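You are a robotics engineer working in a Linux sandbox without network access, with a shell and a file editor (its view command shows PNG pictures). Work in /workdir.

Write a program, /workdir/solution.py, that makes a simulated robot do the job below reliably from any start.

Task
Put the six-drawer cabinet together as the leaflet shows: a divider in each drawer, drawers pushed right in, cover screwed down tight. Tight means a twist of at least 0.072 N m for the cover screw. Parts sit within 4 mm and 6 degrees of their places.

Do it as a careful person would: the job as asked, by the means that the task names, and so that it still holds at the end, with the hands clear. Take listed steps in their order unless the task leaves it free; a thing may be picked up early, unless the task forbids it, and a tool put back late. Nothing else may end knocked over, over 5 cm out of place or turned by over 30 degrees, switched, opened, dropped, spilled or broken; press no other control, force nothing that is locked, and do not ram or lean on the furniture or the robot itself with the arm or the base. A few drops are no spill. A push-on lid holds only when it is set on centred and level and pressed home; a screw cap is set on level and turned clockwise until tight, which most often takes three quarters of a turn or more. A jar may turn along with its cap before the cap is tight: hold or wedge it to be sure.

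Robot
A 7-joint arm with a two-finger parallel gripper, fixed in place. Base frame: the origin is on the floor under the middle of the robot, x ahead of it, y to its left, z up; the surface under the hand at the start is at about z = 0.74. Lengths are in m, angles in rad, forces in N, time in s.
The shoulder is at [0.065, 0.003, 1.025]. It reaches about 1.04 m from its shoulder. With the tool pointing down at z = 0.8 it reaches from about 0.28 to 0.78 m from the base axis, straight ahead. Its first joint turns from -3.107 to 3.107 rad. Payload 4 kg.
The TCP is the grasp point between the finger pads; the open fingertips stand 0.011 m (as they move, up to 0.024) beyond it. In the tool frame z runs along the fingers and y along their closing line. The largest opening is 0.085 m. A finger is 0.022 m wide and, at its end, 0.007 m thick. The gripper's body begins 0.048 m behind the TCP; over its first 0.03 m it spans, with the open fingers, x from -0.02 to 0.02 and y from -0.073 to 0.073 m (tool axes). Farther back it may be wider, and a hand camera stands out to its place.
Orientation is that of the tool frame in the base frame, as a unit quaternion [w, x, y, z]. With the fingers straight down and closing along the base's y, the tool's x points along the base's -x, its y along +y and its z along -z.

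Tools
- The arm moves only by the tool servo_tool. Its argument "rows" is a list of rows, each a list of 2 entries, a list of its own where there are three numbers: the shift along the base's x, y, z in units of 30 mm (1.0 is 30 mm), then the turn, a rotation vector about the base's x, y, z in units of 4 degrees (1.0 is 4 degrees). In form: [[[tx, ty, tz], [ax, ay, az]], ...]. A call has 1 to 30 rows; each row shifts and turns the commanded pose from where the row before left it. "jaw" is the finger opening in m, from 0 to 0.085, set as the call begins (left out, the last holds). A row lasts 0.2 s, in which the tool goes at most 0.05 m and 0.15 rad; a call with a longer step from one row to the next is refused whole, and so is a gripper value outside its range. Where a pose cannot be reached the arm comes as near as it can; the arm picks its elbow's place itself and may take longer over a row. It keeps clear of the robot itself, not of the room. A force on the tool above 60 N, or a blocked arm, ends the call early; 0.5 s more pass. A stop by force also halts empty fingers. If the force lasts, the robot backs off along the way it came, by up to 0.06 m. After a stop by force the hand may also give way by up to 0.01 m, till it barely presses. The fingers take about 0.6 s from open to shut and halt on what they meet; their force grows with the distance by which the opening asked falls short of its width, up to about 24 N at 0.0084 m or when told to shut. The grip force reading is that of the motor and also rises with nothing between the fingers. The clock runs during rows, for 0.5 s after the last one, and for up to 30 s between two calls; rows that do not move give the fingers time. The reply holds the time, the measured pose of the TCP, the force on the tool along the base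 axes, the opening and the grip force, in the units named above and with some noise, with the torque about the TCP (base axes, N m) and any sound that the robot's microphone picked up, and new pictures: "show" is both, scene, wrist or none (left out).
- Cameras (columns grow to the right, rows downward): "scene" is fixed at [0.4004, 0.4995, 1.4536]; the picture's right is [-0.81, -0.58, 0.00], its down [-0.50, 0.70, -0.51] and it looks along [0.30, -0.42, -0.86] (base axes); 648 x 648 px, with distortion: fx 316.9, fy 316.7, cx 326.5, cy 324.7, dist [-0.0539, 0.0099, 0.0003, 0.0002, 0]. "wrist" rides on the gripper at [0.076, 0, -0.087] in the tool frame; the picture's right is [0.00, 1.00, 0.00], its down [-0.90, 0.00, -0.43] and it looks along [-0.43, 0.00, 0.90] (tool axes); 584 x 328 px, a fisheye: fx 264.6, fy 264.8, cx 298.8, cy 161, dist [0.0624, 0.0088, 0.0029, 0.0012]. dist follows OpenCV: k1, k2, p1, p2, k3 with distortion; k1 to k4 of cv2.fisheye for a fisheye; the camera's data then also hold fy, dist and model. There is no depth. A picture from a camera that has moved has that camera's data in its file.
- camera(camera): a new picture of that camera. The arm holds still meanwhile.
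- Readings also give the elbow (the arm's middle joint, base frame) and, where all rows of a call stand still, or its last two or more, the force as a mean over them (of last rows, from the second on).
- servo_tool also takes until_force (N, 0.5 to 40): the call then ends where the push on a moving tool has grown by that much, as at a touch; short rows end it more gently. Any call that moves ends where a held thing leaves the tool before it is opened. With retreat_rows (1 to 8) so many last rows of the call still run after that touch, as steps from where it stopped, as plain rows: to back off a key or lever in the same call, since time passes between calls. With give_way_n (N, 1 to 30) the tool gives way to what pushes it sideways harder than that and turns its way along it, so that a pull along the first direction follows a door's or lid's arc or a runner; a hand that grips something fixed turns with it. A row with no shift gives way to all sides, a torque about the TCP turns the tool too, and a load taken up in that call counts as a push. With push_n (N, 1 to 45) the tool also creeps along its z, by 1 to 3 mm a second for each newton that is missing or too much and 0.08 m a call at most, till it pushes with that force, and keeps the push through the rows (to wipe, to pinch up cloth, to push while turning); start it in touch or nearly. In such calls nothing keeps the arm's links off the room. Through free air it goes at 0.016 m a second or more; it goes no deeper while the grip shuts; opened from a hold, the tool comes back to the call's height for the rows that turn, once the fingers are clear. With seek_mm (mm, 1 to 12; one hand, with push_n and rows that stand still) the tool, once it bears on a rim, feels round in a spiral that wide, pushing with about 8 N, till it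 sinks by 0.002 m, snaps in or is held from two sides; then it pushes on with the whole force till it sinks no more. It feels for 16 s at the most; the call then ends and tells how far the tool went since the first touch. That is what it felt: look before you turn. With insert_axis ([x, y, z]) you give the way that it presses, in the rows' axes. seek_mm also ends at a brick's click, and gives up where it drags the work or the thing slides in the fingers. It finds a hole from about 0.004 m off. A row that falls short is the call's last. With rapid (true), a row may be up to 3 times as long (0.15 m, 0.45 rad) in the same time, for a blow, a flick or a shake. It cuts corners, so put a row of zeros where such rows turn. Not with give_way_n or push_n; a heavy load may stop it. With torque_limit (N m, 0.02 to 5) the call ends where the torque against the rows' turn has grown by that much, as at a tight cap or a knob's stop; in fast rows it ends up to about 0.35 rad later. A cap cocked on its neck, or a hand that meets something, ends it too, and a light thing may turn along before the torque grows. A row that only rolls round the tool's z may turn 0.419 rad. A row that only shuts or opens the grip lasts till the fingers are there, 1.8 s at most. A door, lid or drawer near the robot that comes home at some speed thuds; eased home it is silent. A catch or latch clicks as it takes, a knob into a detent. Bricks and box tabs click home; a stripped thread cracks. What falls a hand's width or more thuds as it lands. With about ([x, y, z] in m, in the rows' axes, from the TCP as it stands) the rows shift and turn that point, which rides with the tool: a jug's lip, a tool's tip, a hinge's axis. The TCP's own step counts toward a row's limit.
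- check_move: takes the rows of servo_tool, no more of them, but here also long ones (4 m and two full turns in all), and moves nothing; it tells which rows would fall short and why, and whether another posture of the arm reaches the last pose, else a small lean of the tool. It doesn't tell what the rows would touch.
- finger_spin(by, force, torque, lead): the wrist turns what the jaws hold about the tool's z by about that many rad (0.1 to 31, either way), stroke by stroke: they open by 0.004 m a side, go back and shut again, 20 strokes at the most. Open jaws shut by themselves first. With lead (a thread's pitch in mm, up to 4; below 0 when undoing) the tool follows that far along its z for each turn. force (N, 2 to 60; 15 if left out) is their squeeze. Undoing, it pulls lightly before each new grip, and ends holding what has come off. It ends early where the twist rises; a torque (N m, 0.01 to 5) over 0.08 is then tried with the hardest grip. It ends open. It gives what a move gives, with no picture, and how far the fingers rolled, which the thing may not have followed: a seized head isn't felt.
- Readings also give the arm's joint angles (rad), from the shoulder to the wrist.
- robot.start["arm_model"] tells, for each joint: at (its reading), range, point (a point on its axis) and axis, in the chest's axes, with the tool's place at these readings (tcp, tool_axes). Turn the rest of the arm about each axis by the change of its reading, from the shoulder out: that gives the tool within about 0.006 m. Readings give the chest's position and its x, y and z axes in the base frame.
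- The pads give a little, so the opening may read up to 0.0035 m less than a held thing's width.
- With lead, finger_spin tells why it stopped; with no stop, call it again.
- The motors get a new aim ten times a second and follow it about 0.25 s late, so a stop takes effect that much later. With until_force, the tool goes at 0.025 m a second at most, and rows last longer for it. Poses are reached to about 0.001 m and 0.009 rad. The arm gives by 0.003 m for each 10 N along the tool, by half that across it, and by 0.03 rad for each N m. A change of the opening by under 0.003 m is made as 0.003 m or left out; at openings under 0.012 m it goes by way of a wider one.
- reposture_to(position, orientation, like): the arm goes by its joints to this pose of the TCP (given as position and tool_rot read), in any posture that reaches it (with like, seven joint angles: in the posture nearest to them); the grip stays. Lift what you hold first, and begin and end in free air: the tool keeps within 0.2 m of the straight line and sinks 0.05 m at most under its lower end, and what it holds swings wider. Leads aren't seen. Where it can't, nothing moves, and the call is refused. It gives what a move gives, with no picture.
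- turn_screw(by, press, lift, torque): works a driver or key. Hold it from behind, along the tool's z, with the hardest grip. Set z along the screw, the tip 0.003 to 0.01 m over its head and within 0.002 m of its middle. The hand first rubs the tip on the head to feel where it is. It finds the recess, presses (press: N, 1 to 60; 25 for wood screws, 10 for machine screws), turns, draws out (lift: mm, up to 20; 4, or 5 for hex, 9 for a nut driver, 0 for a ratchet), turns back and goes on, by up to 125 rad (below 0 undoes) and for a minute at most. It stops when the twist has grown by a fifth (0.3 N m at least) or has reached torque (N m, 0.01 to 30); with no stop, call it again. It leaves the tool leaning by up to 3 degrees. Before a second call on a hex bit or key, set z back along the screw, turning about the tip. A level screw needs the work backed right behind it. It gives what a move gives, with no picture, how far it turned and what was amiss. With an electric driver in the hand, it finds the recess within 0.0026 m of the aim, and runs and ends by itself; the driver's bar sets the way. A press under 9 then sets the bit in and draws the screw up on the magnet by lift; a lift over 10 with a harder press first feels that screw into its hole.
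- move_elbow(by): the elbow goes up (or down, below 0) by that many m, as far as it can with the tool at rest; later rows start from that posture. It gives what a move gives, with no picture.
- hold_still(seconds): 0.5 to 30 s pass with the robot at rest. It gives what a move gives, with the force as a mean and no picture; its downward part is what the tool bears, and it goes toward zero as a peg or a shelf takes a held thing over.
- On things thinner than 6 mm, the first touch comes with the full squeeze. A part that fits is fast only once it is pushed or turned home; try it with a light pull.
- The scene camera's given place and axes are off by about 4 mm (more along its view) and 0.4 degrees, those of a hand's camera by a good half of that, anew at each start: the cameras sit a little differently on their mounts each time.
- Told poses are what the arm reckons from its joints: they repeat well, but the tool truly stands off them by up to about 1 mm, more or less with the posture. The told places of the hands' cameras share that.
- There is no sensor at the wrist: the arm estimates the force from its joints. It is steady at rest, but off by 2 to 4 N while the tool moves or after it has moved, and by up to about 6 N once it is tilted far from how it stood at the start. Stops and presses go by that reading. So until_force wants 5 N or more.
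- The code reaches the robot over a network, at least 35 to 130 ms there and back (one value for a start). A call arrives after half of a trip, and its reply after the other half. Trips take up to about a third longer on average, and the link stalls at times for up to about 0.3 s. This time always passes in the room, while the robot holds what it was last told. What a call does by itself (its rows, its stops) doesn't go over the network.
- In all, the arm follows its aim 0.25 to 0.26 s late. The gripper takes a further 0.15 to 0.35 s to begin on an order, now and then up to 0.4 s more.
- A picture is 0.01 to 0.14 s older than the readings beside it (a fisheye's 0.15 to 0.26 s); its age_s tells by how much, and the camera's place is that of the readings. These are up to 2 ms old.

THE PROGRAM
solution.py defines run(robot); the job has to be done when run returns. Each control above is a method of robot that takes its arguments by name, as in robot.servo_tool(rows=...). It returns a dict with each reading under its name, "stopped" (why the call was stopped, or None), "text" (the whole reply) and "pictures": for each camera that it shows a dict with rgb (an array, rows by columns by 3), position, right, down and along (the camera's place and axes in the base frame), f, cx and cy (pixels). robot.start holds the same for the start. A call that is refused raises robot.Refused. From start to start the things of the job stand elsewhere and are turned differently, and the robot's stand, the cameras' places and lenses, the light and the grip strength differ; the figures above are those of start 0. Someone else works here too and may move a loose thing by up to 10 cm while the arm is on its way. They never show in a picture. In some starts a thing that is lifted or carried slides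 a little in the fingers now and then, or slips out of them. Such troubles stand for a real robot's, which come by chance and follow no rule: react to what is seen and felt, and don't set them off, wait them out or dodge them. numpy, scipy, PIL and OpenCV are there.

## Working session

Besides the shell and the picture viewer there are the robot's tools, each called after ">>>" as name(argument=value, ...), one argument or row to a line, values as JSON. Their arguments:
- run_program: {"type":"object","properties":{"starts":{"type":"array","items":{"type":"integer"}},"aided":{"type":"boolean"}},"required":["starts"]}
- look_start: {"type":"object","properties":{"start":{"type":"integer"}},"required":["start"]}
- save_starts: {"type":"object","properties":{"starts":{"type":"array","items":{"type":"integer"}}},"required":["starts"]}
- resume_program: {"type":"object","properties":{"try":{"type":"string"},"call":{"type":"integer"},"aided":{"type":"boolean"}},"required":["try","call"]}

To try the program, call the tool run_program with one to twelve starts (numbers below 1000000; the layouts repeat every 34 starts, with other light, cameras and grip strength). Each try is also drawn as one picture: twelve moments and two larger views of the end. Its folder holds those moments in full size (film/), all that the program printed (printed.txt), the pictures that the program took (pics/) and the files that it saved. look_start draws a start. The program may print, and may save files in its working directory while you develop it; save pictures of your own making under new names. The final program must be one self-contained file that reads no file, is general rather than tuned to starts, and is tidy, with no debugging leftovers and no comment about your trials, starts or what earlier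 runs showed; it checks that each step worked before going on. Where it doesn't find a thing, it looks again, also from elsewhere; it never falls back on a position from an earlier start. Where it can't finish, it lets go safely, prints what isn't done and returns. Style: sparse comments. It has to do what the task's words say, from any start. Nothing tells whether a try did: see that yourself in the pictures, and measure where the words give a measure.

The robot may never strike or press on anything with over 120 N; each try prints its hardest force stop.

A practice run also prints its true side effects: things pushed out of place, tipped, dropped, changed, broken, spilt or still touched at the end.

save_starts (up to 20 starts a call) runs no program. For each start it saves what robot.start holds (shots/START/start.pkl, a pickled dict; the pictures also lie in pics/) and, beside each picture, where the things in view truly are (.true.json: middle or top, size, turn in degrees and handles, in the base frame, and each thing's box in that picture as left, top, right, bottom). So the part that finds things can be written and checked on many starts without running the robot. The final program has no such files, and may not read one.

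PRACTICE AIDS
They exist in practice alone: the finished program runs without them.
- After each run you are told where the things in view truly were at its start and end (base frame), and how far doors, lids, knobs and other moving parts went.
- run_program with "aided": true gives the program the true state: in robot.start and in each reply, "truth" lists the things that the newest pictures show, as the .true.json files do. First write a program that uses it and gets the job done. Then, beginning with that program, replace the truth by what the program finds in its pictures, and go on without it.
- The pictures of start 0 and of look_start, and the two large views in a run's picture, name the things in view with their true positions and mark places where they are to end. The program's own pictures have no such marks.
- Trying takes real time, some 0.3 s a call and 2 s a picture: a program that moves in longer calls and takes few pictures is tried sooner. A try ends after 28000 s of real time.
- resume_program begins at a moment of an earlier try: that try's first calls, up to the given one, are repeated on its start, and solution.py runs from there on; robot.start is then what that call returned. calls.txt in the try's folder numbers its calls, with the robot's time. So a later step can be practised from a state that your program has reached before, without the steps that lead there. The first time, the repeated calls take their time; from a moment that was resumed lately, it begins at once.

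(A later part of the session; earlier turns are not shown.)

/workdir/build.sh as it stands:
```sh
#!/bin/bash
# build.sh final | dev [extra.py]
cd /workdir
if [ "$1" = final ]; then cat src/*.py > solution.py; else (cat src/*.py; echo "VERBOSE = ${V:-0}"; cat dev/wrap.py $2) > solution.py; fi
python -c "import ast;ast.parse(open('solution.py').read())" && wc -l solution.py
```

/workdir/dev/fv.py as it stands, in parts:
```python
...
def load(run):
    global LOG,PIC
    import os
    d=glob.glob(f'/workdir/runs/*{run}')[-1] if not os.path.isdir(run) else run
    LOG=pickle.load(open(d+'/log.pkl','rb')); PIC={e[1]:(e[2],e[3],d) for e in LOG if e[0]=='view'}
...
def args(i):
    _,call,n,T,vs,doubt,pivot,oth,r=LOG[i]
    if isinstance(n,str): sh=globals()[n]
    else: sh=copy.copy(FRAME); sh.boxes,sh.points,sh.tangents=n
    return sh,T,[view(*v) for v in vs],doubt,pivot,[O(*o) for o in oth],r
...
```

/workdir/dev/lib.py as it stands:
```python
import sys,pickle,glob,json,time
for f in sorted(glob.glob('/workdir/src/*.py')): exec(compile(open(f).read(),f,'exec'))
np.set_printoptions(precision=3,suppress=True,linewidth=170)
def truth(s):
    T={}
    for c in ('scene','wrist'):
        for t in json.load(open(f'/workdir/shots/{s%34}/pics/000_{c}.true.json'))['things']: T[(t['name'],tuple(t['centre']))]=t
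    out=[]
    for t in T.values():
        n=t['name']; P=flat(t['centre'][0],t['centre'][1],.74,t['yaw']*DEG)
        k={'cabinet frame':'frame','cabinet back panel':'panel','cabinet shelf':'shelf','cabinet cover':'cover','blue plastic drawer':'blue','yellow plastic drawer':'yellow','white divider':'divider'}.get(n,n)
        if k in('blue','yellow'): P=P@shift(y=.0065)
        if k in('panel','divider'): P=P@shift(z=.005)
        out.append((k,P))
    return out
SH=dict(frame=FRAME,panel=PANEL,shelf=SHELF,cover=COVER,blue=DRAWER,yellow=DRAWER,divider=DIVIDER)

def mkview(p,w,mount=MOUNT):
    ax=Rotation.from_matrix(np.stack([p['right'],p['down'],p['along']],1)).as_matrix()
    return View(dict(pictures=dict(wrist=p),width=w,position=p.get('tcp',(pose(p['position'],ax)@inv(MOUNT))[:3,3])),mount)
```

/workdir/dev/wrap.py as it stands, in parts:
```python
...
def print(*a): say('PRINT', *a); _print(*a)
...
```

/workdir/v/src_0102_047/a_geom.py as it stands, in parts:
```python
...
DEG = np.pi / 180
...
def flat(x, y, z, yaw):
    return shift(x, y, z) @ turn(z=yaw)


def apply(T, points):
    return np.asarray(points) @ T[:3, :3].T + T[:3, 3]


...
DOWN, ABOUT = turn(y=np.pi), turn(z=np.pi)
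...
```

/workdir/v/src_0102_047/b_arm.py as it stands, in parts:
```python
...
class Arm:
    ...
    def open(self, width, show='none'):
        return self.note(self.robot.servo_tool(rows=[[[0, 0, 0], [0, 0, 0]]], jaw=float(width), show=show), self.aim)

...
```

```bash
cd /workdir; cat > dev/q57.py <<'E'
exec(open('/workdir/dev/fv.py').read())
load(sys.argv[1]); a,b=int(sys.argv[2]),int(sys.argv[3]); last=None
for e in LOG:
    if e[0]=='truth' and a<=e[1]<=b:
        t=e[2]; tf=[x for x in t if 'frame' in x['name']]
        if not tf: continue
        Ft=flat(*tf[0]['centre'][:2],0.74,tf[0]['yaw']*DEG)
        P=[x for x in t if 'back' in x['name']]
        if P and apply(inv(Ft),P[0]['centre'])[1]<0: Ft=Ft@ABOUT
        s='F%s %s '%(np.round(tf[0]['centre'][:2],4),tf[0]['yaw'])+' '.join('%s%s'%(x['name'][0],(apply(inv(Ft),x['centre'])*1e3+[0,6.5,0]).round(1)[:2]) for x in t if 'drawer' in x['name'] and np.linalg.norm(apply(inv(Ft),x['centre']))<.11)
        if s!=last: print(e[1],s)
        last=s
E
python dev/q57.py 047_start124 160 245 | cut -c1-150; python dev/q57.py 048_start124 0 100 | cut -c1-150; sed -n 14,54p runs/048_start124/log.txt | cut -c1-130
```

```text
160 F[ 0.687 -0.038] 83.0 b[-56.6  -0.4] b[-1.  -1.7]
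180 F[ 0.687 -0.038] 83.0 b[-56.6  -0.4] b[-1.  -1.7] b[56.  -6.8]
181 F[ 0.687 -0.038] 83.0 b[-56.6  -0.4] b[-1.  -1.7] b[55.9 -5.8]
186 F[ 0.687 -0.038] 83.0 b[-56.6  -0.4] b[-1.  -1.7] b[55.4 -1.8]
187 F[ 0.687 -0.038] 83.0 b[-56.6  -0.4] b[-1.  -1.7] b[56.5 -2.7]
219 F[ 0.687 -0.038] 83.0 b[-56.6  -0.4] b[-1.1 -0.7] b[56.5 -2.7]
1 F[ 0.687 -0.038] 83.0 b[-56.6  -0.4] b[-1.1 -0.7] b[56.5 -2.7]
26 F[ 0.687 -0.038] 83.0 b[-56.6  -0.4] b[-1.1 -0.7] b[55.5 -2.8]
27 F[ 0.687 -0.038] 83.0 b[-56.6  -0.4] b[-1.1 -0.7] b[55.7 -3.8]
28 F[ 0.687 -0.038] 83.0 b[-56.6  -0.4] b[-1.1 -0.7] b[56.7 -3.7]
35 F[ 0.687 -0.038] 83.0 b[-56.6  -0.4] b[-1.1 -0.7] b[55.7 -3.8]
36 F[ 0.687 -0.038] 83.0 b[-56.6  -0.4] b[-1.1 -0.7] b[56.3 -0.7]
89 F[ 0.687 -0.038] 83.0 b[-56.6  -0.4] b[-1.1 -0.7] b[56.3 -0.7] y[-57.1  -4.5]
90 F[ 0.687 -0.038] 83.0 b[-56.6  -0.4] b[-1.1 -0.7] b[56.3 -0.7] y[-58.1  -4.7]
91 F[ 0.687 -0.038] 83.0 b[-56.6  -0.4] b[-1.1 -0.7] b[56.3 -0.7] y[-57.6  -0.6]
  13   626    mv err (0.4 -0.2 -0.1 | -0.1 0.1 -0.2) z98.1 F [0.6, 0.4, 0.1] w18.0 q-0.3 1.4
  13   626    fit 39 whole13 (0.1 -1.0 -0.2 | -0.0 0.0 -0.2) 0.80/443
  13   626    fit 40 RACK (0.0 -0.0 -0.0 | -0.0 -0.0 -0.0) 0.79/624
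  13   626    fit 41 DIVIDER (0.1 0.1 -0.0 | -0.0 -0.0 -0.3) 0.90/66
  14   628    mv err (-0.0 -0.0 -0.1 | -0.2 0.1 0.3) z72.8 F [0.6, -1.3, -0.5] w18.0 q-0.3 1.3
  15   630    mv err (0.5 -0.2 0.2 | -0.1 0.1 -0.2) z43.1 F [0.5, -0.2, 0.3] w18.0 q-0.3 1.3
  16   631    fit 49 DIVIDER (0.0 0.1 0.0 | 0.0 -0.0 0.1) 0.64/42
  17   632    mv err (0.6 -0.5 0.8 | -0.1 0.1 -0.2) z78.7 F [-0.1, -0.1, -1.2] w2.7 q-0.3 1.3
  17   632 insert blue drawer  
  19   642    mv err (0.0 -0.8 0.3 | -0.1 0.0 0.3) z141.3 F [0.5, -0.5, -0.5] w2.7 q0.5 -1.5
  19   642    fit 57 DIVIDER (-0.0 0.1 -0.0 | -0.0 -0.0 0.0) 0.74/40
  19   642    end -0.0
  19   642    fit 58 whole48 (-0.0 -0.5 0.1 | -0.0 -0.0 -0.4) 0.66/609
  19   642    fit 59 DRAWER (0.0 -0.1 -0.0 | -0.0 0.0 -0.1) 0.68/311
  20   645    mv err (0.2 0.0 -0.1 | -0.1 -0.1 0.3) z90.1 F [0.9, -0.1, 0.0] w2.7 q0.5 -1.5
  20   645    fit 63 DIVIDER (-0.0 -0.0 -0.0 | 0.0 -0.0 0.0) 0.77/41
  20   645    fit 64 whole48 (-0.4 0.3 0.3 | -0.0 0.0 0.0) 0.60/486
  20   645    fit 65 DRAWER (-0.0 -0.1 -0.0 | -0.0 0.0 0.1) 0.58/245
  21   646    mv err (0.6 -0.3 -0.2 | -0.1 -0.0 0.2) z87.8 F [0.4, -0.2, -0.1] w2.7 q0.5 -1.5
  23   647    settle 0.73 -> 0.49 in 2
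  24   649    mv err (0.0 -0.2 -0.0 | -0.1 -0.0 0.2) z79.5 F [0.9, -0.3, -0.3] w2.7 q0.5 -1.5
  25   650    fit 77 DIVIDER (0.0 0.0 -0.0 | 0.0 0.0 0.1) 0.66/32
  26   652    mv err (1.0 -0.2 2.9 | -0.3 -0.1 0.1) z60.2 F [-0.5, -0.3, 5.0] w2.7 q0.5 -1.5
  27   653    fit 83 DIVIDER (0.0 0.0 0.0 | -0.0 -0.0 -0.0) 0.54/18
  27   653 release blue drawer
  29   656    mv err (0.2 0.1 0.3 | -0.1 -0.0 0.1) z107.6 F [-0.1, 0.5, -1.6] w14.8 q0.5 -1.5
  29   656    fit 89 whole49 (0.5 0.1 -0.1 | -0.0 -0.0 -0.5) 0.58/572
  29   656    fit 90 DRAWER (-0.1 -0.1 -0.0 | -0.0 0.0 0.3) 0.57/274
  29   656    fit 91 DIVIDER (0.6 -0.2 -0.0 | 0.0 0.0 -0.1) 0.89/61
  29   656   =>  divider (57.3 -1.9 18.9 | -0.0 0.0 0.0)
  29   656 inspect 
  30   659    mv err (0.1 -0.0 0.1 | 0.2 0.2 -0.3) z152.2 F [-0.6, -0.7, 0.1] w50.0 q0.5 -1.5
  32   668    mv err (-0.1 -0.1 -0.6 | -0.2 -0.0 0.0) z140.7 F [0.9, -0.1, 0.7] w50.0 q0.1 1.2
  32   668    fit 100 whole49 (-0.4 -0.7 0.6 | -0.0 -0.0 0.7) 0.70/597
  32   668    fit 101 FRAME (0.1 0.1 -0.0 | -0.0 0.0 -0.1) 0.70/523
  32   668    fit 102 DRAWER (0.9 -0.6 -0.0 | 0.0 0.0 0.1) 0.69/464
  32   668    fit 103 DIVIDER (-0.3 0.2 0.0 | 0.0 0.0 -0.1) 0.81/108
  32   668    fit 104 DRAWER (0.4 -0.4 0.0 | -0.0 0.0 -0.1) 0.68/572
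  32   668    fit 105 DIVIDER (0.5 0.1 0.0 | 0.0 -0.0 -0.2) 0.80/112
  32   668    fit 106 DRAWER (-0.2 -0.9 0.0 | -0.0 0.0 -0.1) 0.70/332
  32   668    fit 107 DIVIDER (-0.0 -0.3 0.0 | -0.0 0.0 -0.3) 0.79/70
```

```bash
cd /workdir; cp -r src v/src_0102_048; for r in 112 121 118 115; do dev/r.sh 047_start$r | tr '\n' ' ' | sed 's/.*\[cov\]/[cov]/' | cut -c1-1300; echo; echo; done
```

```text
[cov] ly0.86 <340 transfer screw 0 w8 c0.09 (0, 1)> [scr] ly0.83 T348:24 ly0.83 [scr] ly0.85 taps10 h7.5 s14.4 h5.8 s14.9 h4.0 s14.9 h2.7 s6.99 h2.5 s6.99 ly0.73 ly0.77 <538 transfer screw 0 w15 c0.64 (315, 0)> [scr] ly0.83 T546:26 ly0.81 <554 transfer screw 0 w13 c0.21 (30, 1)> [scr] ly0.88 ly0.88 <568 transfer screw 0 w9 c0.09 (180, 0)> [scr] ly0.88 T578:24 ly0.86   585 !! screw_in the screw cannot be taken ly0.86 [scr] ly0.83 taps5 h6.1 s14.9 h5.9 s14.9 h3.9 s14.9 h3.0 s6.99 h3.0 s3.38!    728  2126 PRINT The cabinet is assembled.    728  2126 cpu 136 MB 305 


[cov] T358:136 ly0.7 ly0.84 <385 transfer screw 0 w11 c0.15 (15, 0)> [scr] ly0.89 T393:24 ly0.81 [scr] ly0.82 taps1 h8.0 s14.6 h5.9 s14.6 h1.8 s6.99 h3.0 s6.99 ly0.63 ly0.79 <496 transfer screw 0 w15 c0.87 (315, 1)> [scr] ly0.93 ly0.91 <512 transfer screw 0 w13 c0.59 (330, 1)> [scr] ly0.88 ly0.89 <525 transfer screw 0 w16 c0.39 (300, 1)> [scr] ly0.89 ly0.88   541 !! screw_in the screw cannot be taken ly0.84 <570 transfer screw 0 w17 c0.53 (285, 1)> [scr] ly0.9 T584:26 ly0.92 [scr] ly0.84 taps1 h8.6 s14.9 h6.3 s14.9 h4.4 s14.9 h1.6 s6.99 h1.8 s6.99    682  2120 PRINT The cabinet is assembled.    682  2120 cpu 213 MB 292 


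[cov] [scr] taps1 h8.2 s14.8 h6.4 s14.8 h4.4 s12.7! h3.5 s6.99 ly0.7 <516 transfer screw 0 w9 c0.31 (180, 1)> [scr] ly0.88 ly0.9 [scr] ly0.84   535 !! take the screw is not where it was ly0.83 <566 transfer screw 0 w17 c0.41 (75, 0)> [scr] ly0.88 T574:24 ly0.91 [scr] ly0.81   583 !! take the screw has come to lie awkwardly ly0.81 [scr] ly0.79 taps9 h8.0 s14.9 h6.3 s14.9 h4.3 s14.9 h3.6 s6.99 h3.2 s6.99    731  2334 PRINT The cabinet is assembled.    731  2334 cpu 235 MB 710 


[cov] [scr] taps15 h8.2 s14.9 h6.2 s14.9 h4.2 s14.9 h3.4 s6.99 h3.3 s6.99 ly0.85 <603 transfer screw 0 w13 c0.31 (30, 1)> [scr] ly0.87 ly0.87 <621 transfer screw 0 w8 c0.09 (0, 0)> [scr] ly0.86 T633:23 ly0.85 [scr] ly0.8 taps1 h8.1 s14.9 h6.1 s14.9 h4.2 s12.6! h3.1 s5.62!    704  2080 PRINT The cabinet is assembled.    704  2080 cpu 156 MB 723 
```

```bash
cd /workdir; ./build.sh final; python - <<'E'
import ast,re,collections
s=open('solution.py').read(); t=ast.parse(s)
names=collections.Counter(re.findall(r'[A-Za-z_]\w*',s))
for n in ast.walk(t):
    if isinstance(n,(ast.FunctionDef,ast.ClassDef)) and names[n.name]<2: print('unused',n.name)
    if isinstance(n,ast.Name) and isinstance(n.ctx,ast.Store) and names[n.id]<2: print('unused var',n.id,n.lineno)
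    if isinstance(n,ast.Attribute) and isinstance(n.ctx,ast.Store) and names[n.attr]<2: print('unused attr',n.attr,n.lineno)
    if isinstance(n,(ast.Import,ast.ImportFrom)):
        for a in n.names:
            if names[(a.asname or a.name).split('.')[-1]]<2: print('unused import',a.name)
for f in ast.walk(t):
    if isinstance(f,ast.FunctionDef):
        loads={n.id for n in ast.walk(f) if isinstance(n,ast.Name) and isinstance(n.ctx,ast.Load)}
        for n in ast.walk(f):
            if isinstance(n,ast.Name) and isinstance(n.ctx,ast.Store) and n.id not in loads and n.id!='_': print('local unused',f.name,n.id)
        for a in f.args.args:
            if a.arg not in loads and a.arg!='self': print('arg unused',f.name,a.arg)
print(max(len(l) for l in s.split('\n')))
E
grep -n "#" solution.py | cut -c1-150; grep -n "open(\|print(" solution.py | cut -c1-130; cat src/a_geom.py
```

```text
2146 solution.py
arg unused outline eye
125
18:# ---------------------------------------------------------------- poses (4 x 4 matrices)
79:# ---------------------------------------------------------------- shapes
206:# ---------------------------------------------------------------- the arm
362:# ---------------------------------------------------------------- the parts (mm, origin at the middle of the foot)
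539:    # A lying screw is taken by its head between the pads' corners, which leaves its tip free.
588:# ---------------------------------------------------------------- pictures
590:# log(red / green) and log(blue / green), less the table's
693:    # The table is the most yellowish of the colours that fill much of the pictures.
699:# ---------------------------------------------------------------- fitting a shape's edges to pictures
871:    # Metal that goes on beyond a screw's length may be the shaft of a tool.
927:# ---------------------------------------------------------------- finding a part that lies anyhow
1035:            # The shelf's upright faces take on the table's colour.
1038:    # A pose with few edges in sight suits a bare outline well; the one that accounts for more edges is the true one.
1042:# ---------------------------------------------------------------- the table seen from above
1170:# ---------------------------------------------------------------- looking, taking and putting
1312:            # A long part looks much the same one bay or slot along.
1441:                    # From over a side wall the camera would not see into the cabinet.
1559:        # A screw that is merely to be moved may swing round as the fingers shut.
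1645:                # The cover hides the frame unless it is turned across it.
1661:                # Once in, the panel keeps to the lips behind it, clear of the partitions.
1664:                # A plate may have slid down in the fingers unseen; this deep, it can only stand on the floor.
1844:# ---------------------------------------------------------------- the job
1998:            # It may lie where the cabinet hides the table.
2012:        # The first tap, beside the hole, tells how far the tip stands out.
2027:            # Part way down, the tip stands on the frame beside the thread.
335:    def open(self, width, show='none'):
1057:def footprint(shape, T, margin=0.0):
1100:        return np.mean(self.share(['table'], [0])[footprint(shape, T, 0.014) & ~footprint(shape, T, 0.004)] > 0.2)
1104:        bare = np.any([self.share(['table'], [0]) > 0.3] + [footprint(part.shape, part.pose, 0.004) for part in parts], 0)
1555:        self.arm.open(0, 'wrist')
1576:        self.arm.open(self.grip.opening - 0.003)
1684:        free |= footprint(part.shape, part.pose, shadow)
1687:                free &= ~footprint(other.shape, other.pose, 0.004)
1757:        free |= footprint(FRAME, home, 0.008)
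1760:            if self.roomy(pose(step) @ home, 0.012) and all(free[footprint(FRAME, pose(t * step) @ home, 0.008)].all()
1775:        start = self.arm.open(0)['position']
1779:        self.arm.open(grip.opening)
1942:            self.arm.open(0)
1944:            self.arm.open(grip.opening)
1980:        taken = np.any([footprint(part.shape, part.pose, 0.003) for part in self.parts], 0)
1985:                plain = footprint(part.shape, part.pose)
1987:                    face, handle = (footprint(Shape([[-x, x, -y, y, 0, 9]]), part.pose) for x, y in ((86, 54), (58, 12)))
2136:                print('Could not withdraw in good order: %s.' % mishap)
2144:        print('Not done: %s and the steps after it; %s.' % (job.step, trouble))
2146:        print('The cabinet is assembled.')
"""Assembles the six-drawer cabinet: parts are located by fitting box models to the wrist camera's pictures."""
import copy
import functools
import itertools

import cv2
import numpy as np
from numpy.linalg import inv
from scipy import ndimage
from scipy.spatial import cKDTree
from scipy.spatial.transform import Rotation

MM = 1e-3
DEG = np.pi / 180
UP = np.array([0.0, 0.0, 1.0])


# ---------------------------------------------------------------- poses (4 x 4 matrices)

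def pose(at=(0, 0, 0), axes=None):
    T = np.eye(4)
    T[:3, 3] = at
    if axes is not None:
        T[:3, :3] = axes
    return T


def shift(x=0.0, y=0.0, z=0.0):
    return pose((x, y, z))


def turn(x=0.0, y=0.0, z=0.0):
    return pose(axes=cv2.Rodrigues(np.array([x, y, z], float))[0])


def flat(x, y, z, yaw):
    return shift(x, y, z) @ turn(z=yaw)


def apply(T, points):
    return np.asarray(points) @ T[:3, :3].T + T[:3, 3]


def rotvec(T):
    return Rotation.from_matrix(T[:3, :3]).as_rotvec()


def yaw_of(T):
    return np.arctan2(T[1, 0] - T[0, 1], T[0, 0] + T[1, 1])


def wrap(angle):
    return (angle + np.pi) % (2 * np.pi) - np.pi


def unit(v):
    return v / np.maximum(np.linalg.norm(v, axis=-1, keepdims=True), 1e-12)


def gap(A, B):
    """Distance and angle between two poses."""
    return np.linalg.norm(A[:3, 3] - B[:3, 3]), np.linalg.norm(rotvec(inv(A) @ B))


def step_to(A, B):
    """The shift and the turn that lead from pose A to pose B, in the axes of A."""
    return np.r_[apply(inv(A), B[:3, 3]), rotvec(inv(A) @ B)]


def nudge(T, step, pivot):
    """T shifted by step[:3] and turned by step[3:], both in the axes of the pose pivot."""
    return pivot @ pose(step[:3]) @ turn(*step[3:]) @ inv(pivot) @ T


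DOWN, ABOUT = turn(y=np.pi), turn(z=np.pi)
MOUNT = pose((0.0756, 0.0, -0.0868), np.array([[0, -0.90260, -0.43048], [1, 0, 0], [0, -0.43048, 0.90260]]))


# ---------------------------------------------------------------- shapes

class Shape:
    """Boxes (x0, x1, y0, y1, z0, z1) and level rings (x, y, z, radius) in mm, with points along their edges."""

    def __init__(self, boxes, rings=(), hidden=(), step=2.5):
        drawn = np.sort(np.array(boxes, float).reshape(-1, 3, 2), axis=2) * MM
        self.boxes = np.concatenate([drawn, np.sort(np.array(hidden, float).reshape(-1, 3, 2), axis=2) * MM])
        self.low, self.high = self.boxes[:, :, 0].min(0), self.boxes[:, :, 1].max(0)
        self.centre = (self.low + self.high) / 2
        points, tangents = [], []
        for box, axis in itertools.product(drawn, range(3)):
            length = box[axis, 1] - box[axis, 0]
            if length < 4 * MM and len(drawn) > 1:
                continue
            count = max(3, int(length / step / MM) + 1)
            spots = np.linspace(0.4, 0.6, 7) if length < 4 * MM else np.linspace(0, 1, count)[1:-1]
            a, b = np.delete(np.eye(3), axis, 0)
            for i, j in itertools.product((0, 1), repeat=2):
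                line = np.outer(box[axis, 0] + length * spots, np.eye(3)[axis])
                line += a * (box[:, i] @ a) + b * (box[:, j] @ b)
                filled = [inside(self.boxes, line + 5e-5 * (u * a + v * b)) for u in (-1, 1) for v in (-1, 1)]
                line = line[np.sum(filled, 0) % 2 == 1]
                points.append(line)
                tangents.append(np.tile(np.eye(3)[axis] * length, (len(line), 1)))
        for x, y, z, radius in rings:
            t = np.arange(12) * np.pi / 6
            points.append(np.c_[x + radius * np.cos(t), y + radius * np.sin(t), z + 0 * t] * MM)
            tangents.append(np.c_[-np.sin(t), np.cos(t), 0 * t] * radius * MM)
        self.points, self.tangents = np.concatenate(points), np.concatenate(tangents)
        self.corners = np.array(list(itertools.product(*zip(self.low, self.high))))
        self.skin = np.concatenate([self.points] + [list(itertools.product(*box)) for box in self.boxes])

    def covers(self, points, margin=0.0):
        return ((points[:, :2] > self.low[:2] - margin) & (points[:, :2] < self.high[:2] + margin)).all(1)

    def apart(self, A, B):
        """How far the corners at one pose are from those at another, whichever way round."""
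        return cKDTree(apply(A, self.corners)).query(apply(B, self.corners))[0].max()

    def outline(self, eye):
        """The edge points in sight of the eye, with tangents as long as the edges run straight."""
        seen = ~hides(self.boxes, eye, self.points)
        return self.points[seen], self.tangents[seen]

    def only(self, chosen):
        part = copy.copy(self)
        part.points, part.tangents = self.points[chosen], self.tangents[chosen]
        return part

    def bearing(self, shape, T):
        """The shape together with another that stands square on it."""
        both, T = copy.copy(self), pose(T[:3, 3], np.round(T[:3, :3]))
        boxes = np.sort(apply(T, shape.boxes.transpose(0, 2, 1)).transpose(0, 2, 1), axis=2)
        both.boxes, both.points = np.concatenate([self.boxes, boxes]), np.concatenate([self.points, apply(T, shape.points)])
        both.tangents = np.concatenate([self.tangents, shape.tangents @ T[:3, :3].T])
        return both

    def marks(self):
        """The shape with only those edges that tell its front from its back."""
        return self.only(cKDTree(self.points * [-1, -1, 1]).query(self.points)[0] > 1.8 * MM)


class Turned(Shape):
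    """Cylinders (radius, z0, z1 in mm) about the z axis."""

    def __init__(self, cylinders):
        super().__init__([[-0.7 * r, 0.7 * r, -0.7 * r, 0.7 * r, z0, z1] for r, z0, z1 in cylinders])
        self.cylinders = np.array(cylinders) * MM

    def outline(self, eye):
        t = np.arctan2(eye[1], eye[0]) + np.arange(24) * np.pi / 12
        out, along = np.c_[np.cos(t), np.sin(t), 0 * t], np.c_[-np.sin(t), np.cos(t), 0 * t]
        points, tangents = [], []
        for radius, z0, z1 in self.cylinders:
            for z, faced in ((z0, eye[2] < z0), (z1, eye[2] > z1)):
                rim = np.flatnonzero((out @ eye > 0) != faced)[::1 + (radius < 3 * MM)]
                points.append(radius * out[rim] + z * UP)
                tangents.append(radius * along[rim])
            for side in out[[6, 18]]:
                points.append(radius * side + np.arange(z0 + MM, z1 - MM / 2, MM)[:, None] * UP)
                tangents.append(np.tile((z1 - z0) * UP, (len(points[-1]), 1)))
        points, tangents = np.concatenate(points), np.concatenate(tangents)
        seen = ~hides(self.boxes, eye, points) & ~hides(self.boxes, 2 * points.mean(0) - eye, points)
        return points[seen], tangents[seen]


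class Lines:
    """Straight edges (two ends in mm) and their mirror images in y, never hidden."""

    def __init__(self, ends):
        ends = np.concatenate([ends, np.array(ends) * [1, -1, 1]]) * MM
        self.points = np.concatenate([np.linspace(a, b, 6) for a, b in ends])
        self.tangents = np.repeat(ends[:, 1] - ends[:, 0], 6, 0)

    def outline(self, eye):
        return self.points, self.tangents


def inside(boxes, points, margin=0.0):
    p = points[:, None, :]
    return ((p > boxes[:, :, 0] - margin) & (p < boxes[:, :, 1] + margin)).all(2).any(1)


def hides(boxes, eye, points):
    """Which points the boxes hide from the eye."""
    hidden = np.zeros(len(points), bool)
    tried = hides(np.c_[boxes.min((0, 2)), boxes.max((0, 2))][None], eye, points) if len(boxes) > 1 else ~hidden
    ray = points[tried] - eye
    ray[ray == 0] = 1e-12
    end, slope = 1 - 3e-4 / np.linalg.norm(ray, axis=1), (1 / ray).T.copy()
    for box in boxes + [2e-5, -2e-5] - eye[:, None] if len(ray) else ():
        a, b = box[:, :1] * slope, box[:, 1:] * slope
        enter, leave = np.minimum(a, b).max(0), np.maximum(a, b).min(0)
        hidden[tried] |= (enter < leave) & (leave > 0) & (enter < end)
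    return hidden


def mirrored(items, axes='x'):
    """Boxes together with their mirror images."""
    items = [list(item) for item in items]
    for axis in axes:
        k = 2 * 'xy'.index(axis)
        items += [item[:k] + [-item[k + 1], -item[k]] + item[k + 2:] for item in items]
    return items
```

```bash
cd /workdir; cat src/d_sight.py
```

```text
# ---------------------------------------------------------------- pictures

# log(red / green) and log(blue / green), less the table's
TINTS = {'table': [(0, 0)], 'grey': [(-0.06, 0.15)], 'teal': [(-0.3, 0.28)], 'wood': [(0.2, -0.1)],
         'blue': [(-0.4, 0.75), (-0.7, 1.0)], 'yellow': [(0.2, -0.8), (0.22, -1.5)], 'other': [(-0.6, -0.3), (0.7, -0.3)]}
COLOURS = list(TINTS)


class View:
    """A picture of the wrist camera, with the tool's pose and the opening at that moment."""

    def __init__(self, reply, mount):
        self.lens = picture = reply['pictures']['wrist']
        self.width = reply['width']
        self.image = picture['rgb'].astype(np.float32)
        axes = Rotation.from_matrix(np.stack([picture['right'], picture['down'], picture['along']], 1)).as_matrix()
        self.tool = pose(reply['position'], axes @ MOUNT[:3, :3].T)
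        self.camera = self.tool @ mount
        grain = np.abs(self.image - cv2.GaussianBlur(self.image, (0, 0), 2))
        self.faint = 0.8 + 1.1 * np.median(grain)
        self.labels = None

    def project(self, points):
        p, lens = apply(inv(self.camera), points), self.lens
        r = np.hypot(p[..., 0], p[..., 1]) + 1e-12
        angle = np.arctan2(r, p[..., 2])
        scale = angle * np.polyval(list(lens['dist'][3::-1]) + [1], angle ** 2) / r
        return np.stack([p[..., 0] * scale * lens['f'] + lens['cx'], p[..., 1] * scale * lens['fy'] + lens['cy']], -1)

    def shows(self, points, others=(), border=4):
        """Which points lie in the picture, not hidden by the hand or the other parts."""
        pixels, eye = self.project(points), self.camera[:3, 3]
        seen = ((pixels > border) & (pixels < np.array(self.image.shape[1::-1]) - 1 - border)).all(1)
        for boxes, T in [(finger_boxes(self.width), self.tool)] + [(part.shape.boxes, part.pose) for part in others]:
            seen[seen] = ~hides(boxes, apply(inv(T), eye), apply(inv(T), points[seen]))
        return seen

    def tones(self, blur=1.2):
        """Per pixel: the two colour ratios and the brightness, as logarithms."""
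        r, g, b = np.log(cv2.GaussianBlur(self.image, (0, 0), blur) + 3).transpose(2, 0, 1)
        return np.stack([r - g, b - g, g], -1)

    def colours(self, points, table):
        """The index in COLOURS of what the picture shows at these points."""
        if self.labels is None:
            tones = self.tones() - table
            away = [np.min([np.linalg.norm(tones[..., :2] - tint, axis=-1) for tint in TINTS[name]], 0) for name in COLOURS]
            self.labels = np.argmin(away, 0)
            self.labels[(self.labels < 2) & (tones[..., 2] < -1.2)] = COLOURS.index('other')
        return self.labels[self.cells(self.project(points))]

    def cells(self, pixels):
        """Rows and columns of the nearest pixels."""
        pixels = np.clip(np.rint(pixels).astype(int), 0, np.array(self.image.shape[1::-1]) - 1)
        return pixels[..., 1], pixels[..., 0]

    def likeness(self, colour, table):
        """Per pixel, from -1 to 1, how much more it is like this colour than like any other, glare allowed for."""
        tones, white = self.tones(0.8) - table, np.array(TINTS['grey'][0])
        own = np.min([np.linalg.norm(tones[..., :2] - tint - glare * (white - tint), axis=-1) + 0.06 * glare
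                      for tint in TINTS[colour] for glare in (0, 0.2, 0.4, 0.6)], 0)
        rest = np.min([np.linalg.norm(tones[..., :2] - tint, axis=-1)
                       for name in COLOURS if name != colour for tint in TINTS[name]], 0)
        return np.where((colour == 'grey') & (tones[..., 2] < -1), -1, np.clip((rest - own) / 0.08, -1, 1))

    def edges(self, parts):
        """For each of 12 directions, how far each pixel is from an edge that runs so and is none of the parts'."""
        smooth = cv2.GaussianBlur(self.image, (0, 0), 0.9)
        dx, dy = (cv2.Sobel(smooth, -1, *order, scale=1 / 8) for order in ((1, 0), (0, 1)))
        xx, yy, xy = ((a * b).sum(2) for a, b in ((dx, dx), (dy, dy), (dx, dy)))
        across, slope = 0.5 * np.arctan2(2 * xy, xx - yy), np.sqrt(xx + yy)
        grid, step = np.mgrid[:slope.shape[0], :slope.shape[1]], np.array([np.sin(across), np.cos(across)])
        flanks = np.maximum(*(ndimage.map_coordinates(slope, grid + k * step, order=1) for k in (-1, 1)))
        ridge = slope > np.maximum(1.6 * self.faint, flanks)
        known = np.zeros((12,) + slope.shape, np.uint8)
        for part in parts:
            edges = Edges(self, part.shape, part.pose, [other for other in parts if other is not part], 0, 9999)
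            bins = np.rint(np.arctan2(*edges.normals.T[::-1]) * 12 / np.pi).astype(int) % 12
            known[(bins, *self.cells(edges.pixels))] = 1
        maps = []
        for i in range(12):
            along = ridge & (np.abs(wrap(2 * across - i * np.pi / 6)) < 0.55)
            old = cv2.dilate(known[i], np.ones((5, 5))) > 0
            maps.append(np.minimum(*(cv2.distanceTransform(np.uint8(~mask), cv2.DIST_L2, 3) + extra
                                     for mask, extra in ((along & ~old, 0), (along, 1.5)))))
        return np.array(maps)

    def ground(self, size):
        """The picture without what is smaller than so many pixels, and how much each pixel stands out from that."""
        plain = copy.copy(self)
        plain.image, plain.labels = np.float32(cv2.medianBlur(np.uint8(self.image), size)), None
        return plain, np.abs(self.tones(0.8) - plain.tones(0.8)) @ np.float32([1, 2, 0.5])

    def steel(self, table):
        """Per pixel, how much greyer and brighter it is than the ground round it; a shadow counts for little."""
        own, plain = (view.tones(0.8) - table for view in (self, self.ground(41)[0]))
        tinge, rest = (np.linalg.norm(tones[..., :2] - TINTS['grey'][0], axis=-1) for tones in (plain, own))
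        light = (own - plain)[..., 2]
        return np.float32(np.minimum(3 * np.maximum(tinge - rest, 0) + np.maximum(0.5 * light, -0.25 * light), 0.45))


def table_tone(views):
    tones = np.concatenate([view.tones(2)[10:200:3, 100:-100:3].reshape(-1, 3) for view in views])
    counts, *bins = np.histogram2d(tones[:, 0], tones[:, 1], 100, [[-1, 1], [-1, 1]])
    counts = ndimage.gaussian_filter(counts, 1)
    # The table is the most yellowish of the colours that fill much of the pictures.
    peaks = np.argwhere((counts == ndimage.maximum_filter(counts, 5)) & (counts > 0.3 * counts.max()))
    i, j = peaks[peaks[:, 1].argmin()]
    return np.median(tones[np.linalg.norm(tones[:, :2] - [bins[0][i] + 0.01, bins[1][j] + 0.01], axis=1) < 0.05], 0)


# ---------------------------------------------------------------- fitting a shape's edges to pictures

class Edges:
    """The edges that a picture shows across a shape's outline, up to reach pixels from it."""

    def __init__(self, view, shape, T, others, reach, most=900):
        self.view = view
        local, tangents = shape.outline(apply(inv(T), view.camera[:3, 3]))
        points, tangents = apply(T, local), tangents @ T[:3, :3].T
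        pixels = view.project(points)
        along = (view.project(points + 1e-3 * tangents) - pixels) / 1e-3
        length = np.linalg.norm(along, axis=1)
        keep = np.flatnonzero((isinstance(shape, Lines) | view.shows(points, others)) & (length > 2))
        keep = keep[::len(keep) // most + 1]
        self.local, self.pixels, self.normals = local[keep], pixels[keep], unit(along[keep])[:, ::-1] * [-1, 1]
        broadside = np.linalg.norm(np.cross(unit(points - view.camera[:3, 3]), unit(tangents)), axis=1)
        self.worth = np.minimum(2 * broadside, 1)[keep]
        along = unit(along[keep]) * np.clip(length[keep, None] / 10, 0.25, 1)
        steps = np.arange(-np.ceil(2 * reach) - 5, np.ceil(2 * reach) + 6) / 2
        self.offsets = steps[4:-4]
        self.peaks = self.strength = np.zeros((0, len(self.offsets)))
        if len(keep):
            xy = (self.pixels[:, None] + steps[:, None] * self.normals[:, None]).astype(np.float32)
            profile = np.mean([cv2.remap(view.image, xy + np.float32(k * along[:, None]), None, cv2.INTER_CUBIC,
                                         borderMode=cv2.BORDER_REPLICATE) for k in (-2.4, -1.2, 0, 1.2, 2.4)], 0)
            slope = np.linalg.norm(2 * ndimage.gaussian_filter1d(profile, 1.3, axis=1, order=1), axis=2)[:, 3:-3]
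            before, at, after = slope[:, :-2], slope[:, 1:-1], slope[:, 2:]
            self.peaks = self.offsets + 0.25 * (before - after) / np.minimum(before - 2 * at + after, -1e-6)
            self.strength = np.clip((at / view.faint - 1) / 2.5, 0, 1) * ((at > before) & (at >= after))

    def match(self, spread):
        """Takes the likeliest edge for each point; gives how many points' worth of the outline are borne out."""
        merit = self.strength * np.exp(-0.5 * (np.clip(self.peaks / spread, -9, 9)) ** 2)
        best = np.arange(len(merit)), merit.argmax(1)
        self.weights = self.strength[best]
        self.found = self.pixels + self.normals * np.where(self.weights > 0, self.peaks[best], 0)[:, None]
        return merit[best] @ self.worth

    def misfit(self, T, pivot):
        """Pixels from the outline to the matched edges, and how the outline answers to a nudge about the pivot."""
        points = apply(T, self.local)
        pixels = self.view.project(points)
        pull = np.stack([((self.view.project(points + 1e-5 * axis) - pixels) * self.normals).sum(1) / 1e-5
                         for axis in pivot[:3, :3].T], 1)
        return ((self.found - pixels) * self.normals).sum(1), np.c_[pull, np.cross(apply(inv(pivot), points), pull)]

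    def trust(self, miss, spread):
        return self.weights * self.worth / (1 + (miss / spread) ** 2) ** 2 / 0.7 ** 2


def slack(x=0.0, y=0.0, z=0.0, rx=0.0, ry=0.0, rz=0.0):
    """How far a pose may be off, in mm and degrees."""
    return np.array([x * MM, y * MM, z * MM, rx * DEG, ry * DEG, rz * DEG]) + 1e-7


def search(shape, T, views, doubt, pivot, others):
    """The nudge within the doubt that puts most of the outline on edges, tried over the three widest ways."""
    sets = [Edges(view, shape, T, others, 1, 900 // len(views)) for view in views]
    for edges in sets:
        edges.match(1)
    motion = np.concatenate([edges.misfit(T, pivot)[1] for edges in sets]) * doubt
    if len(motion) < 3:
        return np.zeros(6)
    travel = np.sqrt(np.mean(motion ** 2, 0))
    ways = np.argsort(-travel)[:3]
    counts = np.clip(np.ceil(travel[ways] / 0.6), 1, 14).astype(int)
    blur = max(0.6, 0.8 * (travel[ways] / counts).max())
    reach = min(np.percentile(np.abs(motion[:, ways]).sum(1), 90) + 2, 45)
    sets = [Edges(view, shape, T, others, reach, 900 // len(views)) for view in views]
    strength = np.concatenate([edges.strength * edges.worth[:, None] for edges in sets])
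    merit = ndimage.grey_dilation(np.log(strength + 1e-3), mode='nearest',
                                  structure=-0.5 * (np.arange(-12, 13)[None] / 2 / blur) ** 2)
    merit = np.exp(merit).astype(np.float32)
    merit[:, [0, -1]] = 0
    grid = np.array(list(itertools.product(*[np.linspace(-1, 1, 2 * n + 1) for n in counts])), np.float32)
    columns = np.float32(2 * motion[:, ways]) @ grid.T + np.float32(merit.shape[1] / 2)
    score = np.take_along_axis(merit, np.clip(columns, 0, merit.shape[1] - 1).astype(np.int32), 1).mean(0)
    step = np.zeros(6)
    step[ways] = grid[np.argmax(score * (1 - 0.03 * (grid ** 2).sum(1)))]
    return step * doubt


def fit(shape, T, views, doubt, pivot=None, others=()):
    """The pose near T that suits the pictures, the share of the outline that they bear out, and its point count."""
    pivot = T if pivot is None else pivot
    step = search(shape, T, views, doubt, pivot, others)
    for spread in (1.5, 1.0, 0.7):
        sets = [Edges(view, shape, nudge(T, step, pivot), others, 2 * spread) for view in views]
        merit, count = sum(edges.match(spread) for edges in sets), sum(edges.worth.sum() for edges in sets)
        for _ in range(3):
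            normal, pull = np.diag(4 / doubt ** 2), -4 * step / doubt ** 2
            for edges in sets:
                miss, motion = edges.misfit(nudge(T, step, pivot), pivot)
                weighed = motion.T * edges.trust(miss, spread)
                normal, pull = normal + weighed @ motion, pull + weighed @ miss
            step = step + np.linalg.solve(normal, pull)
    return nudge(T, step, pivot), merit / max(count, 8), count


def fit_held(shape, T, view, pivot, others):
    """As fit, for a part between the pads: it can slide and swivel along them, and hardly move across them."""
    options = [fit(shape, T, [view], slack(1.5, 0.7, 1.2, 0.7, 1.2, 0.7), pivot, others)]
    for swivel in (0, -5, 5, -10, 10, -16, 16):
        slid, share, count = fit(shape, nudge(T, slack(z=2, ry=swivel), pivot), [view],
                                 slack(6, 0.7, 6, 0.7, 3.5, 0.7), pivot, others)
        options.append((slid, share - 0.04 - 0.002 * abs(swivel), count))
    return max(options, key=lambda option: (option[1] - 0.3) * option[2])


def plate_end(part, T, view, table):
    """How far along its length a plate seen edge-on stands from T, by the lower corner nearer the camera."""
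    side, offsets = np.sign(apply(inv(T), view.camera[:3, 3])[0]), np.arange(-60, 61) * 1e-4
    points = apply(T, [[(side * (part.shape.high[0] + x), y * part.shape.high[1], 0) for y in (-0.4, 0, 0.4)]
                       for x in offsets])
    profile = cv2.remap(view.image, np.float32(view.project(points)), None, cv2.INTER_CUBIC).mean(1)
    tones = np.log(np.maximum(ndimage.gaussian_filter1d(profile, 3, axis=0), 0) + 3)
    tints = tones[:, [0, 2]] - tones[:, [1]] - table[:2]
    change = np.linalg.norm(tints[20:] - tints[:-20], axis=1)
    edge = 10 + np.argmax(change >= max(0.6 * change.max(), 0.15))
    if change.max() < 0.15 or np.linalg.norm(tints[:edge - 9].mean(0) - TINTS[part.kind.colour][0]) > 0.3:
        return np.inf
    slope = np.linalg.norm(ndimage.gaussian_filter1d(profile, 3.5, axis=0, order=1), axis=1)
    return side * offsets[edge + np.argmax(slope[edge:edge + 13])]


def lying_screw(views, spot, table, parts):
    """The pose of a screw that lies near a spot on a plain level, and how well its silhouette and its edges match."""
    xy = np.stack(np.mgrid[-56:57, -56:57], -1) * 0.5 * MM
    points = spot + np.dstack([xy, np.full(xy.shape[:2], 0.0033)])
    steel = np.mean([cv2.remap(view.steel(table), np.float32(view.project(points)), None, cv2.INTER_LINEAR)
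                     for view in views], 0)
    options = []
    for yaw in np.arange(0, 360, 5) * DEG:
        local = xy[28:-28, 28:-28] @ turn(z=yaw)[:2, :2]
        along, across = np.abs(np.array([local, local - [0.0067, 0]]) / MM).transpose(3, 0, 1, 2)
        out = np.minimum(np.maximum(along[0] - 8.7, across[0] - 2.1), np.maximum(along[1] - 2.4, across[1] - 4.15))
        figure = np.float32(np.clip(0.5 - out, 0, 1))
        score = np.nan_to_num(cv2.matchTemplate(steel, figure, cv2.TM_CCOEFF_NORMED, mask=np.float32(out < 4)), posinf=0)
        cell = np.unravel_index(score.argmax(), score.shape)
        options.append((flat(*spot + np.r_[xy[28:, 28:][cell], 0], yaw) @ LYING, score[cell]))
    options.sort(key=lambda option: -option[1])
    ends = options[0], next(option for option in options if option[0][:3, 2] @ options[0][0][:3, 2] < -0.8)
    fits = [(*fit(SCREW, T, views, slack(1, 1, 0, rz=3), pose(spot), parts)[:2], match) for T, match in ends]
    return max(fits, key=lambda option: option[1] + option[2])


def screw_in_hole(views, seat):
    """The pose of a screw in a wide hole, upright or leaning on the rim, and how well the pictures bear it out."""
    options, pivot = [fit(SCREW, seat, views, slack(1.5, 1.5, 0))[:2]], seat @ shift(z=0.0035)
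    for angle in np.arange(8) * np.pi / 4:
        T = nudge(seat, slack(rx=10 * np.cos(angle), ry=10 * np.sin(angle)), pivot)
        T, share, _ = fit(SCREW, T, views, slack(0.5, 0.5, 0.5, 4, 4), pivot)
        options.append((T, share - 0.08))
    return max(options, key=lambda option: option[1])


def screw_near(views, spot, table, parts):
    """The pose of a screw that lies or stands near a spot on a plain level; None if the pictures show something else."""
    T, share, match = lying_screw(views, spot, table, parts)
    foot = shift(*apply(T, SCREW.centre)[:2], spot[2])
    for stance in (foot, foot @ shift(z=0.0175) @ DOWN):
        standing, borne, count = fit(SCREW, stance, views, slack(7, 7, 0), pose(spot), parts)
        if borne > share + 0.1 and count > 40:
            T, share = standing, borne
    metal, beside = [], []
    for view in views:
        grey = view.likeness('grey', table)
        metal.append(grey[view.cells(view.project(apply(T, np.linspace(0.002, 0.016, 8)[:, None] * UP)))].mean())
        angles = np.arange(120) * 3 * DEG
        circle = np.c_[np.cos(angles), np.sin(angles)] @ view.camera[:3, :2].T
        rings = apply(T, SCREW.centre) + np.arange(15, 28, 3)[:, None, None] * MM * circle
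        beside.append(np.median(((grey > 0) & (view.ground(41)[1] > 0.12))[view.cells(view.project(rings))].sum(1)))
    # Metal that goes on beyond a screw's length may be the shaft of a tool.
    return T if max(metal) > 0.2 and match + share > (1.13 if min(beside) < 2 else 1.28) else None


def support(shape, T, views, others=()):
    """The share of the outline that the pictures bear out; a middling one if little of it is seen."""
    sets = [Edges(view, shape, T, others, 2) for view in views]
    return (sum(edges.match(0.8) for edges in sets) + 3) / (sum(edges.worth.sum() for edges in sets) + 10)


def facing(shape, T, views, others=()):
    """By how much the pictures favour the pose over the same turned about."""
    return support(shape.marks(), T, views, others) - support(shape.marks(), T @ ABOUT, views, others)


def calibrate(views, known, mount, height):
    """Adjusts the camera's mount, the table's height, the parts' poses and the arm's small errors to one another."""
    pairs, parts = [], [part for part in known if not part.base]
    for (i, view), (j, part) in itertools.product(enumerate(views), enumerate(parts)):
        others = [other for other in known if other is not part]
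        if view.shows(apply(part.pose, part.shape.corners)).sum() >= 4:
            T, share, count = fit(part.shape, part.pose, [view], slack(9, 9, 4, rz=4), others=others)
            if share > 0.35 and count > 60:
                pairs.append((i, j, T, others))
    doubt = np.concatenate([slack(3, 3, 3, 0.3, 0.3, 0.3), [0.5 * MM]]
                           + [slack(0.4, 0.4, 0.4, 0.04, 0.04, 0.04)] * len(views) + [slack(30, 30, 0, rz=20)] * len(parts))
    state, tools, places = np.zeros(len(doubt)), [view.tool for view in views], [part.pose for part in parts]
    sets = [Edges(views[i], parts[j].shape, T, others, 2) for i, j, T, others in pairs]
    pads = [Edges(view, PADS, fit(PADS, view.tool, [view], slack(5, 5, 8))[0], (), 2) for view in views[::2]]
    for spread in (8, 3, 1.5, 1.0, 0.7, 0.7):
        if spread < 1.5:
            sets = [Edges(views[i], parts[j].shape, parts[j].pose, others, 2 * spread) for i, j, _, others in pairs]
        normal, pull = np.diag(1 / doubt ** 2), -state / doubt ** 2
        for (i, j, _, _), edges in zip(pairs, sets):
            edges.match(min(spread, 1))
            miss, by_part = edges.misfit(parts[j].pose, places[j])
            by_mount, by_arm = (-edges.misfit(parts[j].pose, pivot)[1] for pivot in (views[i].camera, tools[i]))
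            motion = np.c_[by_mount, by_part[:, 2], by_arm, by_part]
            columns = np.r_[0:7, 7 + 6 * i + np.arange(6), 7 + 6 * (len(views) + j) + np.arange(6)]
            weighed = motion.T * edges.trust(miss, spread)
            normal[np.ix_(columns, columns)] += weighed @ motion
            pull[columns] += weighed @ miss
        for edges, step in zip(pads, state[7:].reshape(-1, 6)[::2]):
            edges.match(1)
            miss, motion = edges.misfit(nudge(edges.view.tool, step, edges.view.tool), edges.view.camera)
            normal[:6, :6] += motion.T * edges.trust(miss, spread) @ motion
            pull[:6] -= motion.T * edges.trust(miss, spread) @ miss
        state += np.linalg.solve(normal, pull)
        steps, fixed = state[7:].reshape(-1, 6), nudge(mount, state[:6], mount)
        for view, tool, step in zip(views, tools, steps):
            view.camera = nudge(tool, step, tool) @ fixed
        for part, place, step in zip(parts, places, steps[len(views):]):
            part.move_to(shift(z=state[6]) @ nudge(place, step, place))
    return fixed, height + state[6]


# ---------------------------------------------------------------- finding a part that lies anyhow

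def evidence(views, points, colour, plan, parts):
    """Per point, from -1 to 1, how far the pictures tell of something of this colour that is none of the parts."""
    votes = np.array([np.float32(view.likeness(colour, plan.table))[view.cells(view.project(points))] for view in views])
    some = np.flatnonzero((votes > 0.3).sum(0) > len(views) // 8)
    votes, voters = votes[:, some], np.full(len(some), 0.25 * len(views))
    for view, vote in zip(views, votes):
        eye, seen = view.camera[:3, 3], view.shows(points[some], parts)
        vote *= seen
        rays = points[some[vote > 0]] - eye
        new = view.shows(eye + 3 * rays, [part for part in parts if part.kind.colour == colour])
        new &= plan.top[cells_under(eye + rays * (plan.height - eye[2]) / np.minimum(rays[:, 2:], -MM))]
        vote[vote > 0] *= np.where(new, 1, 0.25)
        voters += 0.75 * seen
    total = np.full(len(points), -1.0)
    total[some] = np.maximum((np.minimum(votes, 1.5 * votes).sum(0) - 0.5) / voters, -1)
    return total


class Search:
    """Anneals many poses of a shape toward those that fill a field of evidence and put their edges on the pictures'."""

    def __init__(self, shape, field, origin, cell, views, parts):
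        self.shape, self.field, self.origin, self.cell = shape, field, origin, cell
        self.views, self.rng = [(view, view.edges(parts)) for view in views], np.random.default_rng(0)
        self.middle = (shape.points.min(0) + shape.points.max(0)) / 2 * UP
        self.radius = np.linalg.norm(shape.high - shape.centre)
        chosen = np.linspace(0, len(shape.points) - 1, 60).astype(int)
        self.edge, self.tangents = shape.points[chosen] - self.middle, unit(shape.tangents[chosen])
        pull = np.minimum(0.7 * cell, shape.high - shape.centre)
        inner = np.r_[shape.points[chosen], (shape.points[chosen[::2]] + shape.points[chosen[::-2]]) / 2]
        self.inner = np.clip(inner, shape.low + pull, shape.high - pull) - self.middle

    def score(self, R, at, blur):
        """blur is how far a pose may be off."""
        turned = R.as_matrix().transpose(0, 2, 1)
        cells = (self.inner @ turned + at[:, None] - self.origin) / self.cell
        score = ndimage.map_coordinates(self.field, cells.transpose(2, 0, 1), order=1, cval=-1).mean(1)
        points, tangents = self.edge @ turned + at[:, None], self.tangents @ turned
        for view, distances in self.views if blur < 0.15 * self.radius else ():
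            pixels = view.project(points)
            along = view.project(points + 1e-4 * tangents) - pixels
            bins = np.rint(np.arctan2(along[..., 0], -along[..., 1]) * 12 / np.pi).astype(int) % 12
            near = 1 / (1 + (distances[(bins, *view.cells(pixels))] / (1 + blur * 600)) ** 2)
            score += 1.5 * near.mean(1) / len(self.views)
        return score

    def anyhow(self, spot):
        """Starts from poses turned every way, where there is evidence near the spot."""
        points = self.origin + self.cell * np.indices(self.field.shape).reshape(3, -1).T
        marked = ndimage.gaussian_filter(np.maximum(self.field, 0), self.radius / self.cell / 4).ravel() ** 3 + 1e-15
        marked *= np.exp(-np.sum((points - spot) ** 2, 1) / (0.5 * self.radius + 0.025) ** 2)
        at, R = self.rng.choice(points, 30000, p=marked / marked.sum()), Rotation.from_quat(self.rng.normal(size=(30000, 4)))
        return self.anneal(R, at, self.score(R, at, self.radius), 0.3, 1)

    def resting(self, places):
        """Starts from these poses, slid and swung on the table."""
        level, T = np.array([1, 1, 0, 0, 0, 1]), np.array(places)[self.rng.integers(len(places), size=30000)]
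        noise = self.rng.uniform(-1, 1, (len(T), 6)) * level
        at = T[:, :3] @ np.r_[self.middle, 1] + (0.4 * self.radius + 0.02) * noise[:, :3]
        R = Rotation.from_rotvec(np.pi * noise[:, 3:]) * Rotation.from_matrix(T[:, :3, :3])
        return self.anneal(R, at, self.score(R, at, 0.08 * self.radius), 0.08, level)

    def anneal(self, R, at, scores, widest, free):
        """The distinct poses that come out, the best first."""
        for stage, spread in enumerate(np.geomspace(widest, 0.006, 24)):
            keep = np.argsort(-scores)[:max(16, int(500 * 0.8 ** stage))]
            noise = self.rng.normal(size=(len(keep), 30, 6)) * spread * free * (np.arange(30) > 0)[:, None]
            at = (at[keep, None] + 0.5 * self.radius * noise[..., :3]).reshape(-1, 3)
            R = Rotation.from_rotvec(noise[..., 3:].reshape(-1, 3)) * R[np.repeat(keep, 30)]
            scores = self.score(R, at, spread * self.radius)
            best = scores.reshape(-1, 30).argmax(1) + 30 * np.arange(len(keep))
            R, at, scores = R[best], at[best], scores[best]
        found = []
        for i in np.argsort(-scores):
            T = pose(at[i], R[i].as_matrix()) @ pose(-self.middle)
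            if all(self.shape.apart(T, other) > 0.004 for other in found):
                found.append(T)
        return found

    def filled(self, T):
        return self.score(Rotation.from_matrix(T[None, :3, :3]), apply(T, [self.middle]), self.radius)[0]


def locate(part, views, far_views, spot, plan, parts):
    """The pose of a part that lies anyhow near a spot, and how well the pictures bear it out."""
    shape, height = part.shape, plan.height
    radius = np.linalg.norm(shape.high - shape.centre)
    cell, reach = min(0.004, radius / 14), 1.2 * radius + 0.025
    origin = np.r_[spot[:2] - reach, max(height - cell / 2, spot[2] - reach)]
    grid = np.stack(np.mgrid[tuple(slice(a, b, cell) for a, b in zip(origin, spot + reach))], -1)
    points = grid.reshape(-1, 3)
    field = np.minimum(evidence(views + far_views, points, part.kind.colour, plan, parts), plan.top[cells_under(points)])
    for other in parts:
        field[field > -1] -= inside(other.shape.boxes, apply(inv(other.pose), points[field > -1]), -cell / 2)
    search = Search(shape, (field - (points[:, 2] < height)).reshape(grid.shape[:3]), origin, cell, views, parts)
    middle, options = pose(search.middle), []
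    stances = [T for T in sum(part.kind.stances, []) if apply(T, shape.corners)[:, 2].min() > -MM]
    for guess in search.anyhow(spot)[:3] + search.resting([shift(*spot[:2], height) @ T for T in stances])[:2]:
        guesses = [guess @ middle @ turn(*np.pi * axis) @ inv(middle) for axis in np.r_[np.zeros((1, 3)), np.eye(3)]]
        for T in [max(guesses, key=lambda T: T[2, 2])] if part.kind.holder else guesses:
            for doubt in (slack(2, 2, 2, 0.5, 0.5, 0.5), slack(1, 1, 1, 2, 2, 2)):
                T, share, count = fit(shape, T, views, doubt, T @ middle, parts)
            gap_below = apply(T, shape.boxes.transpose(0, 2, 1))[..., 2].min() - height
            flat_down = gap_below < 0.005 and np.abs(T[2, :3]).max() > 0.99
            propped = any(inside(other.shape.boxes, apply(inv(other.pose) @ T, shape.skin), 0.005).any() for other in parts)
            merit = share * count / (count + 15) + 30 * min(0, gap_below + 0.003) - 0.12 * (not flat_down and not propped)
            # The shelf's upright faces take on the table's colour.
            merit += 0.02 * T[2, 2] + min(0, search.filled(T) - 0.1) * (shape is not SHELF or not flat_down)
            options.append((merit, (merit - 0.33) * count, T))
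    # A pose with few edges in sight suits a bare outline well; the one that accounts for more edges is the true one.
    return max(options, key=lambda option: option[1])[2], max(option[0] for option in options)
```

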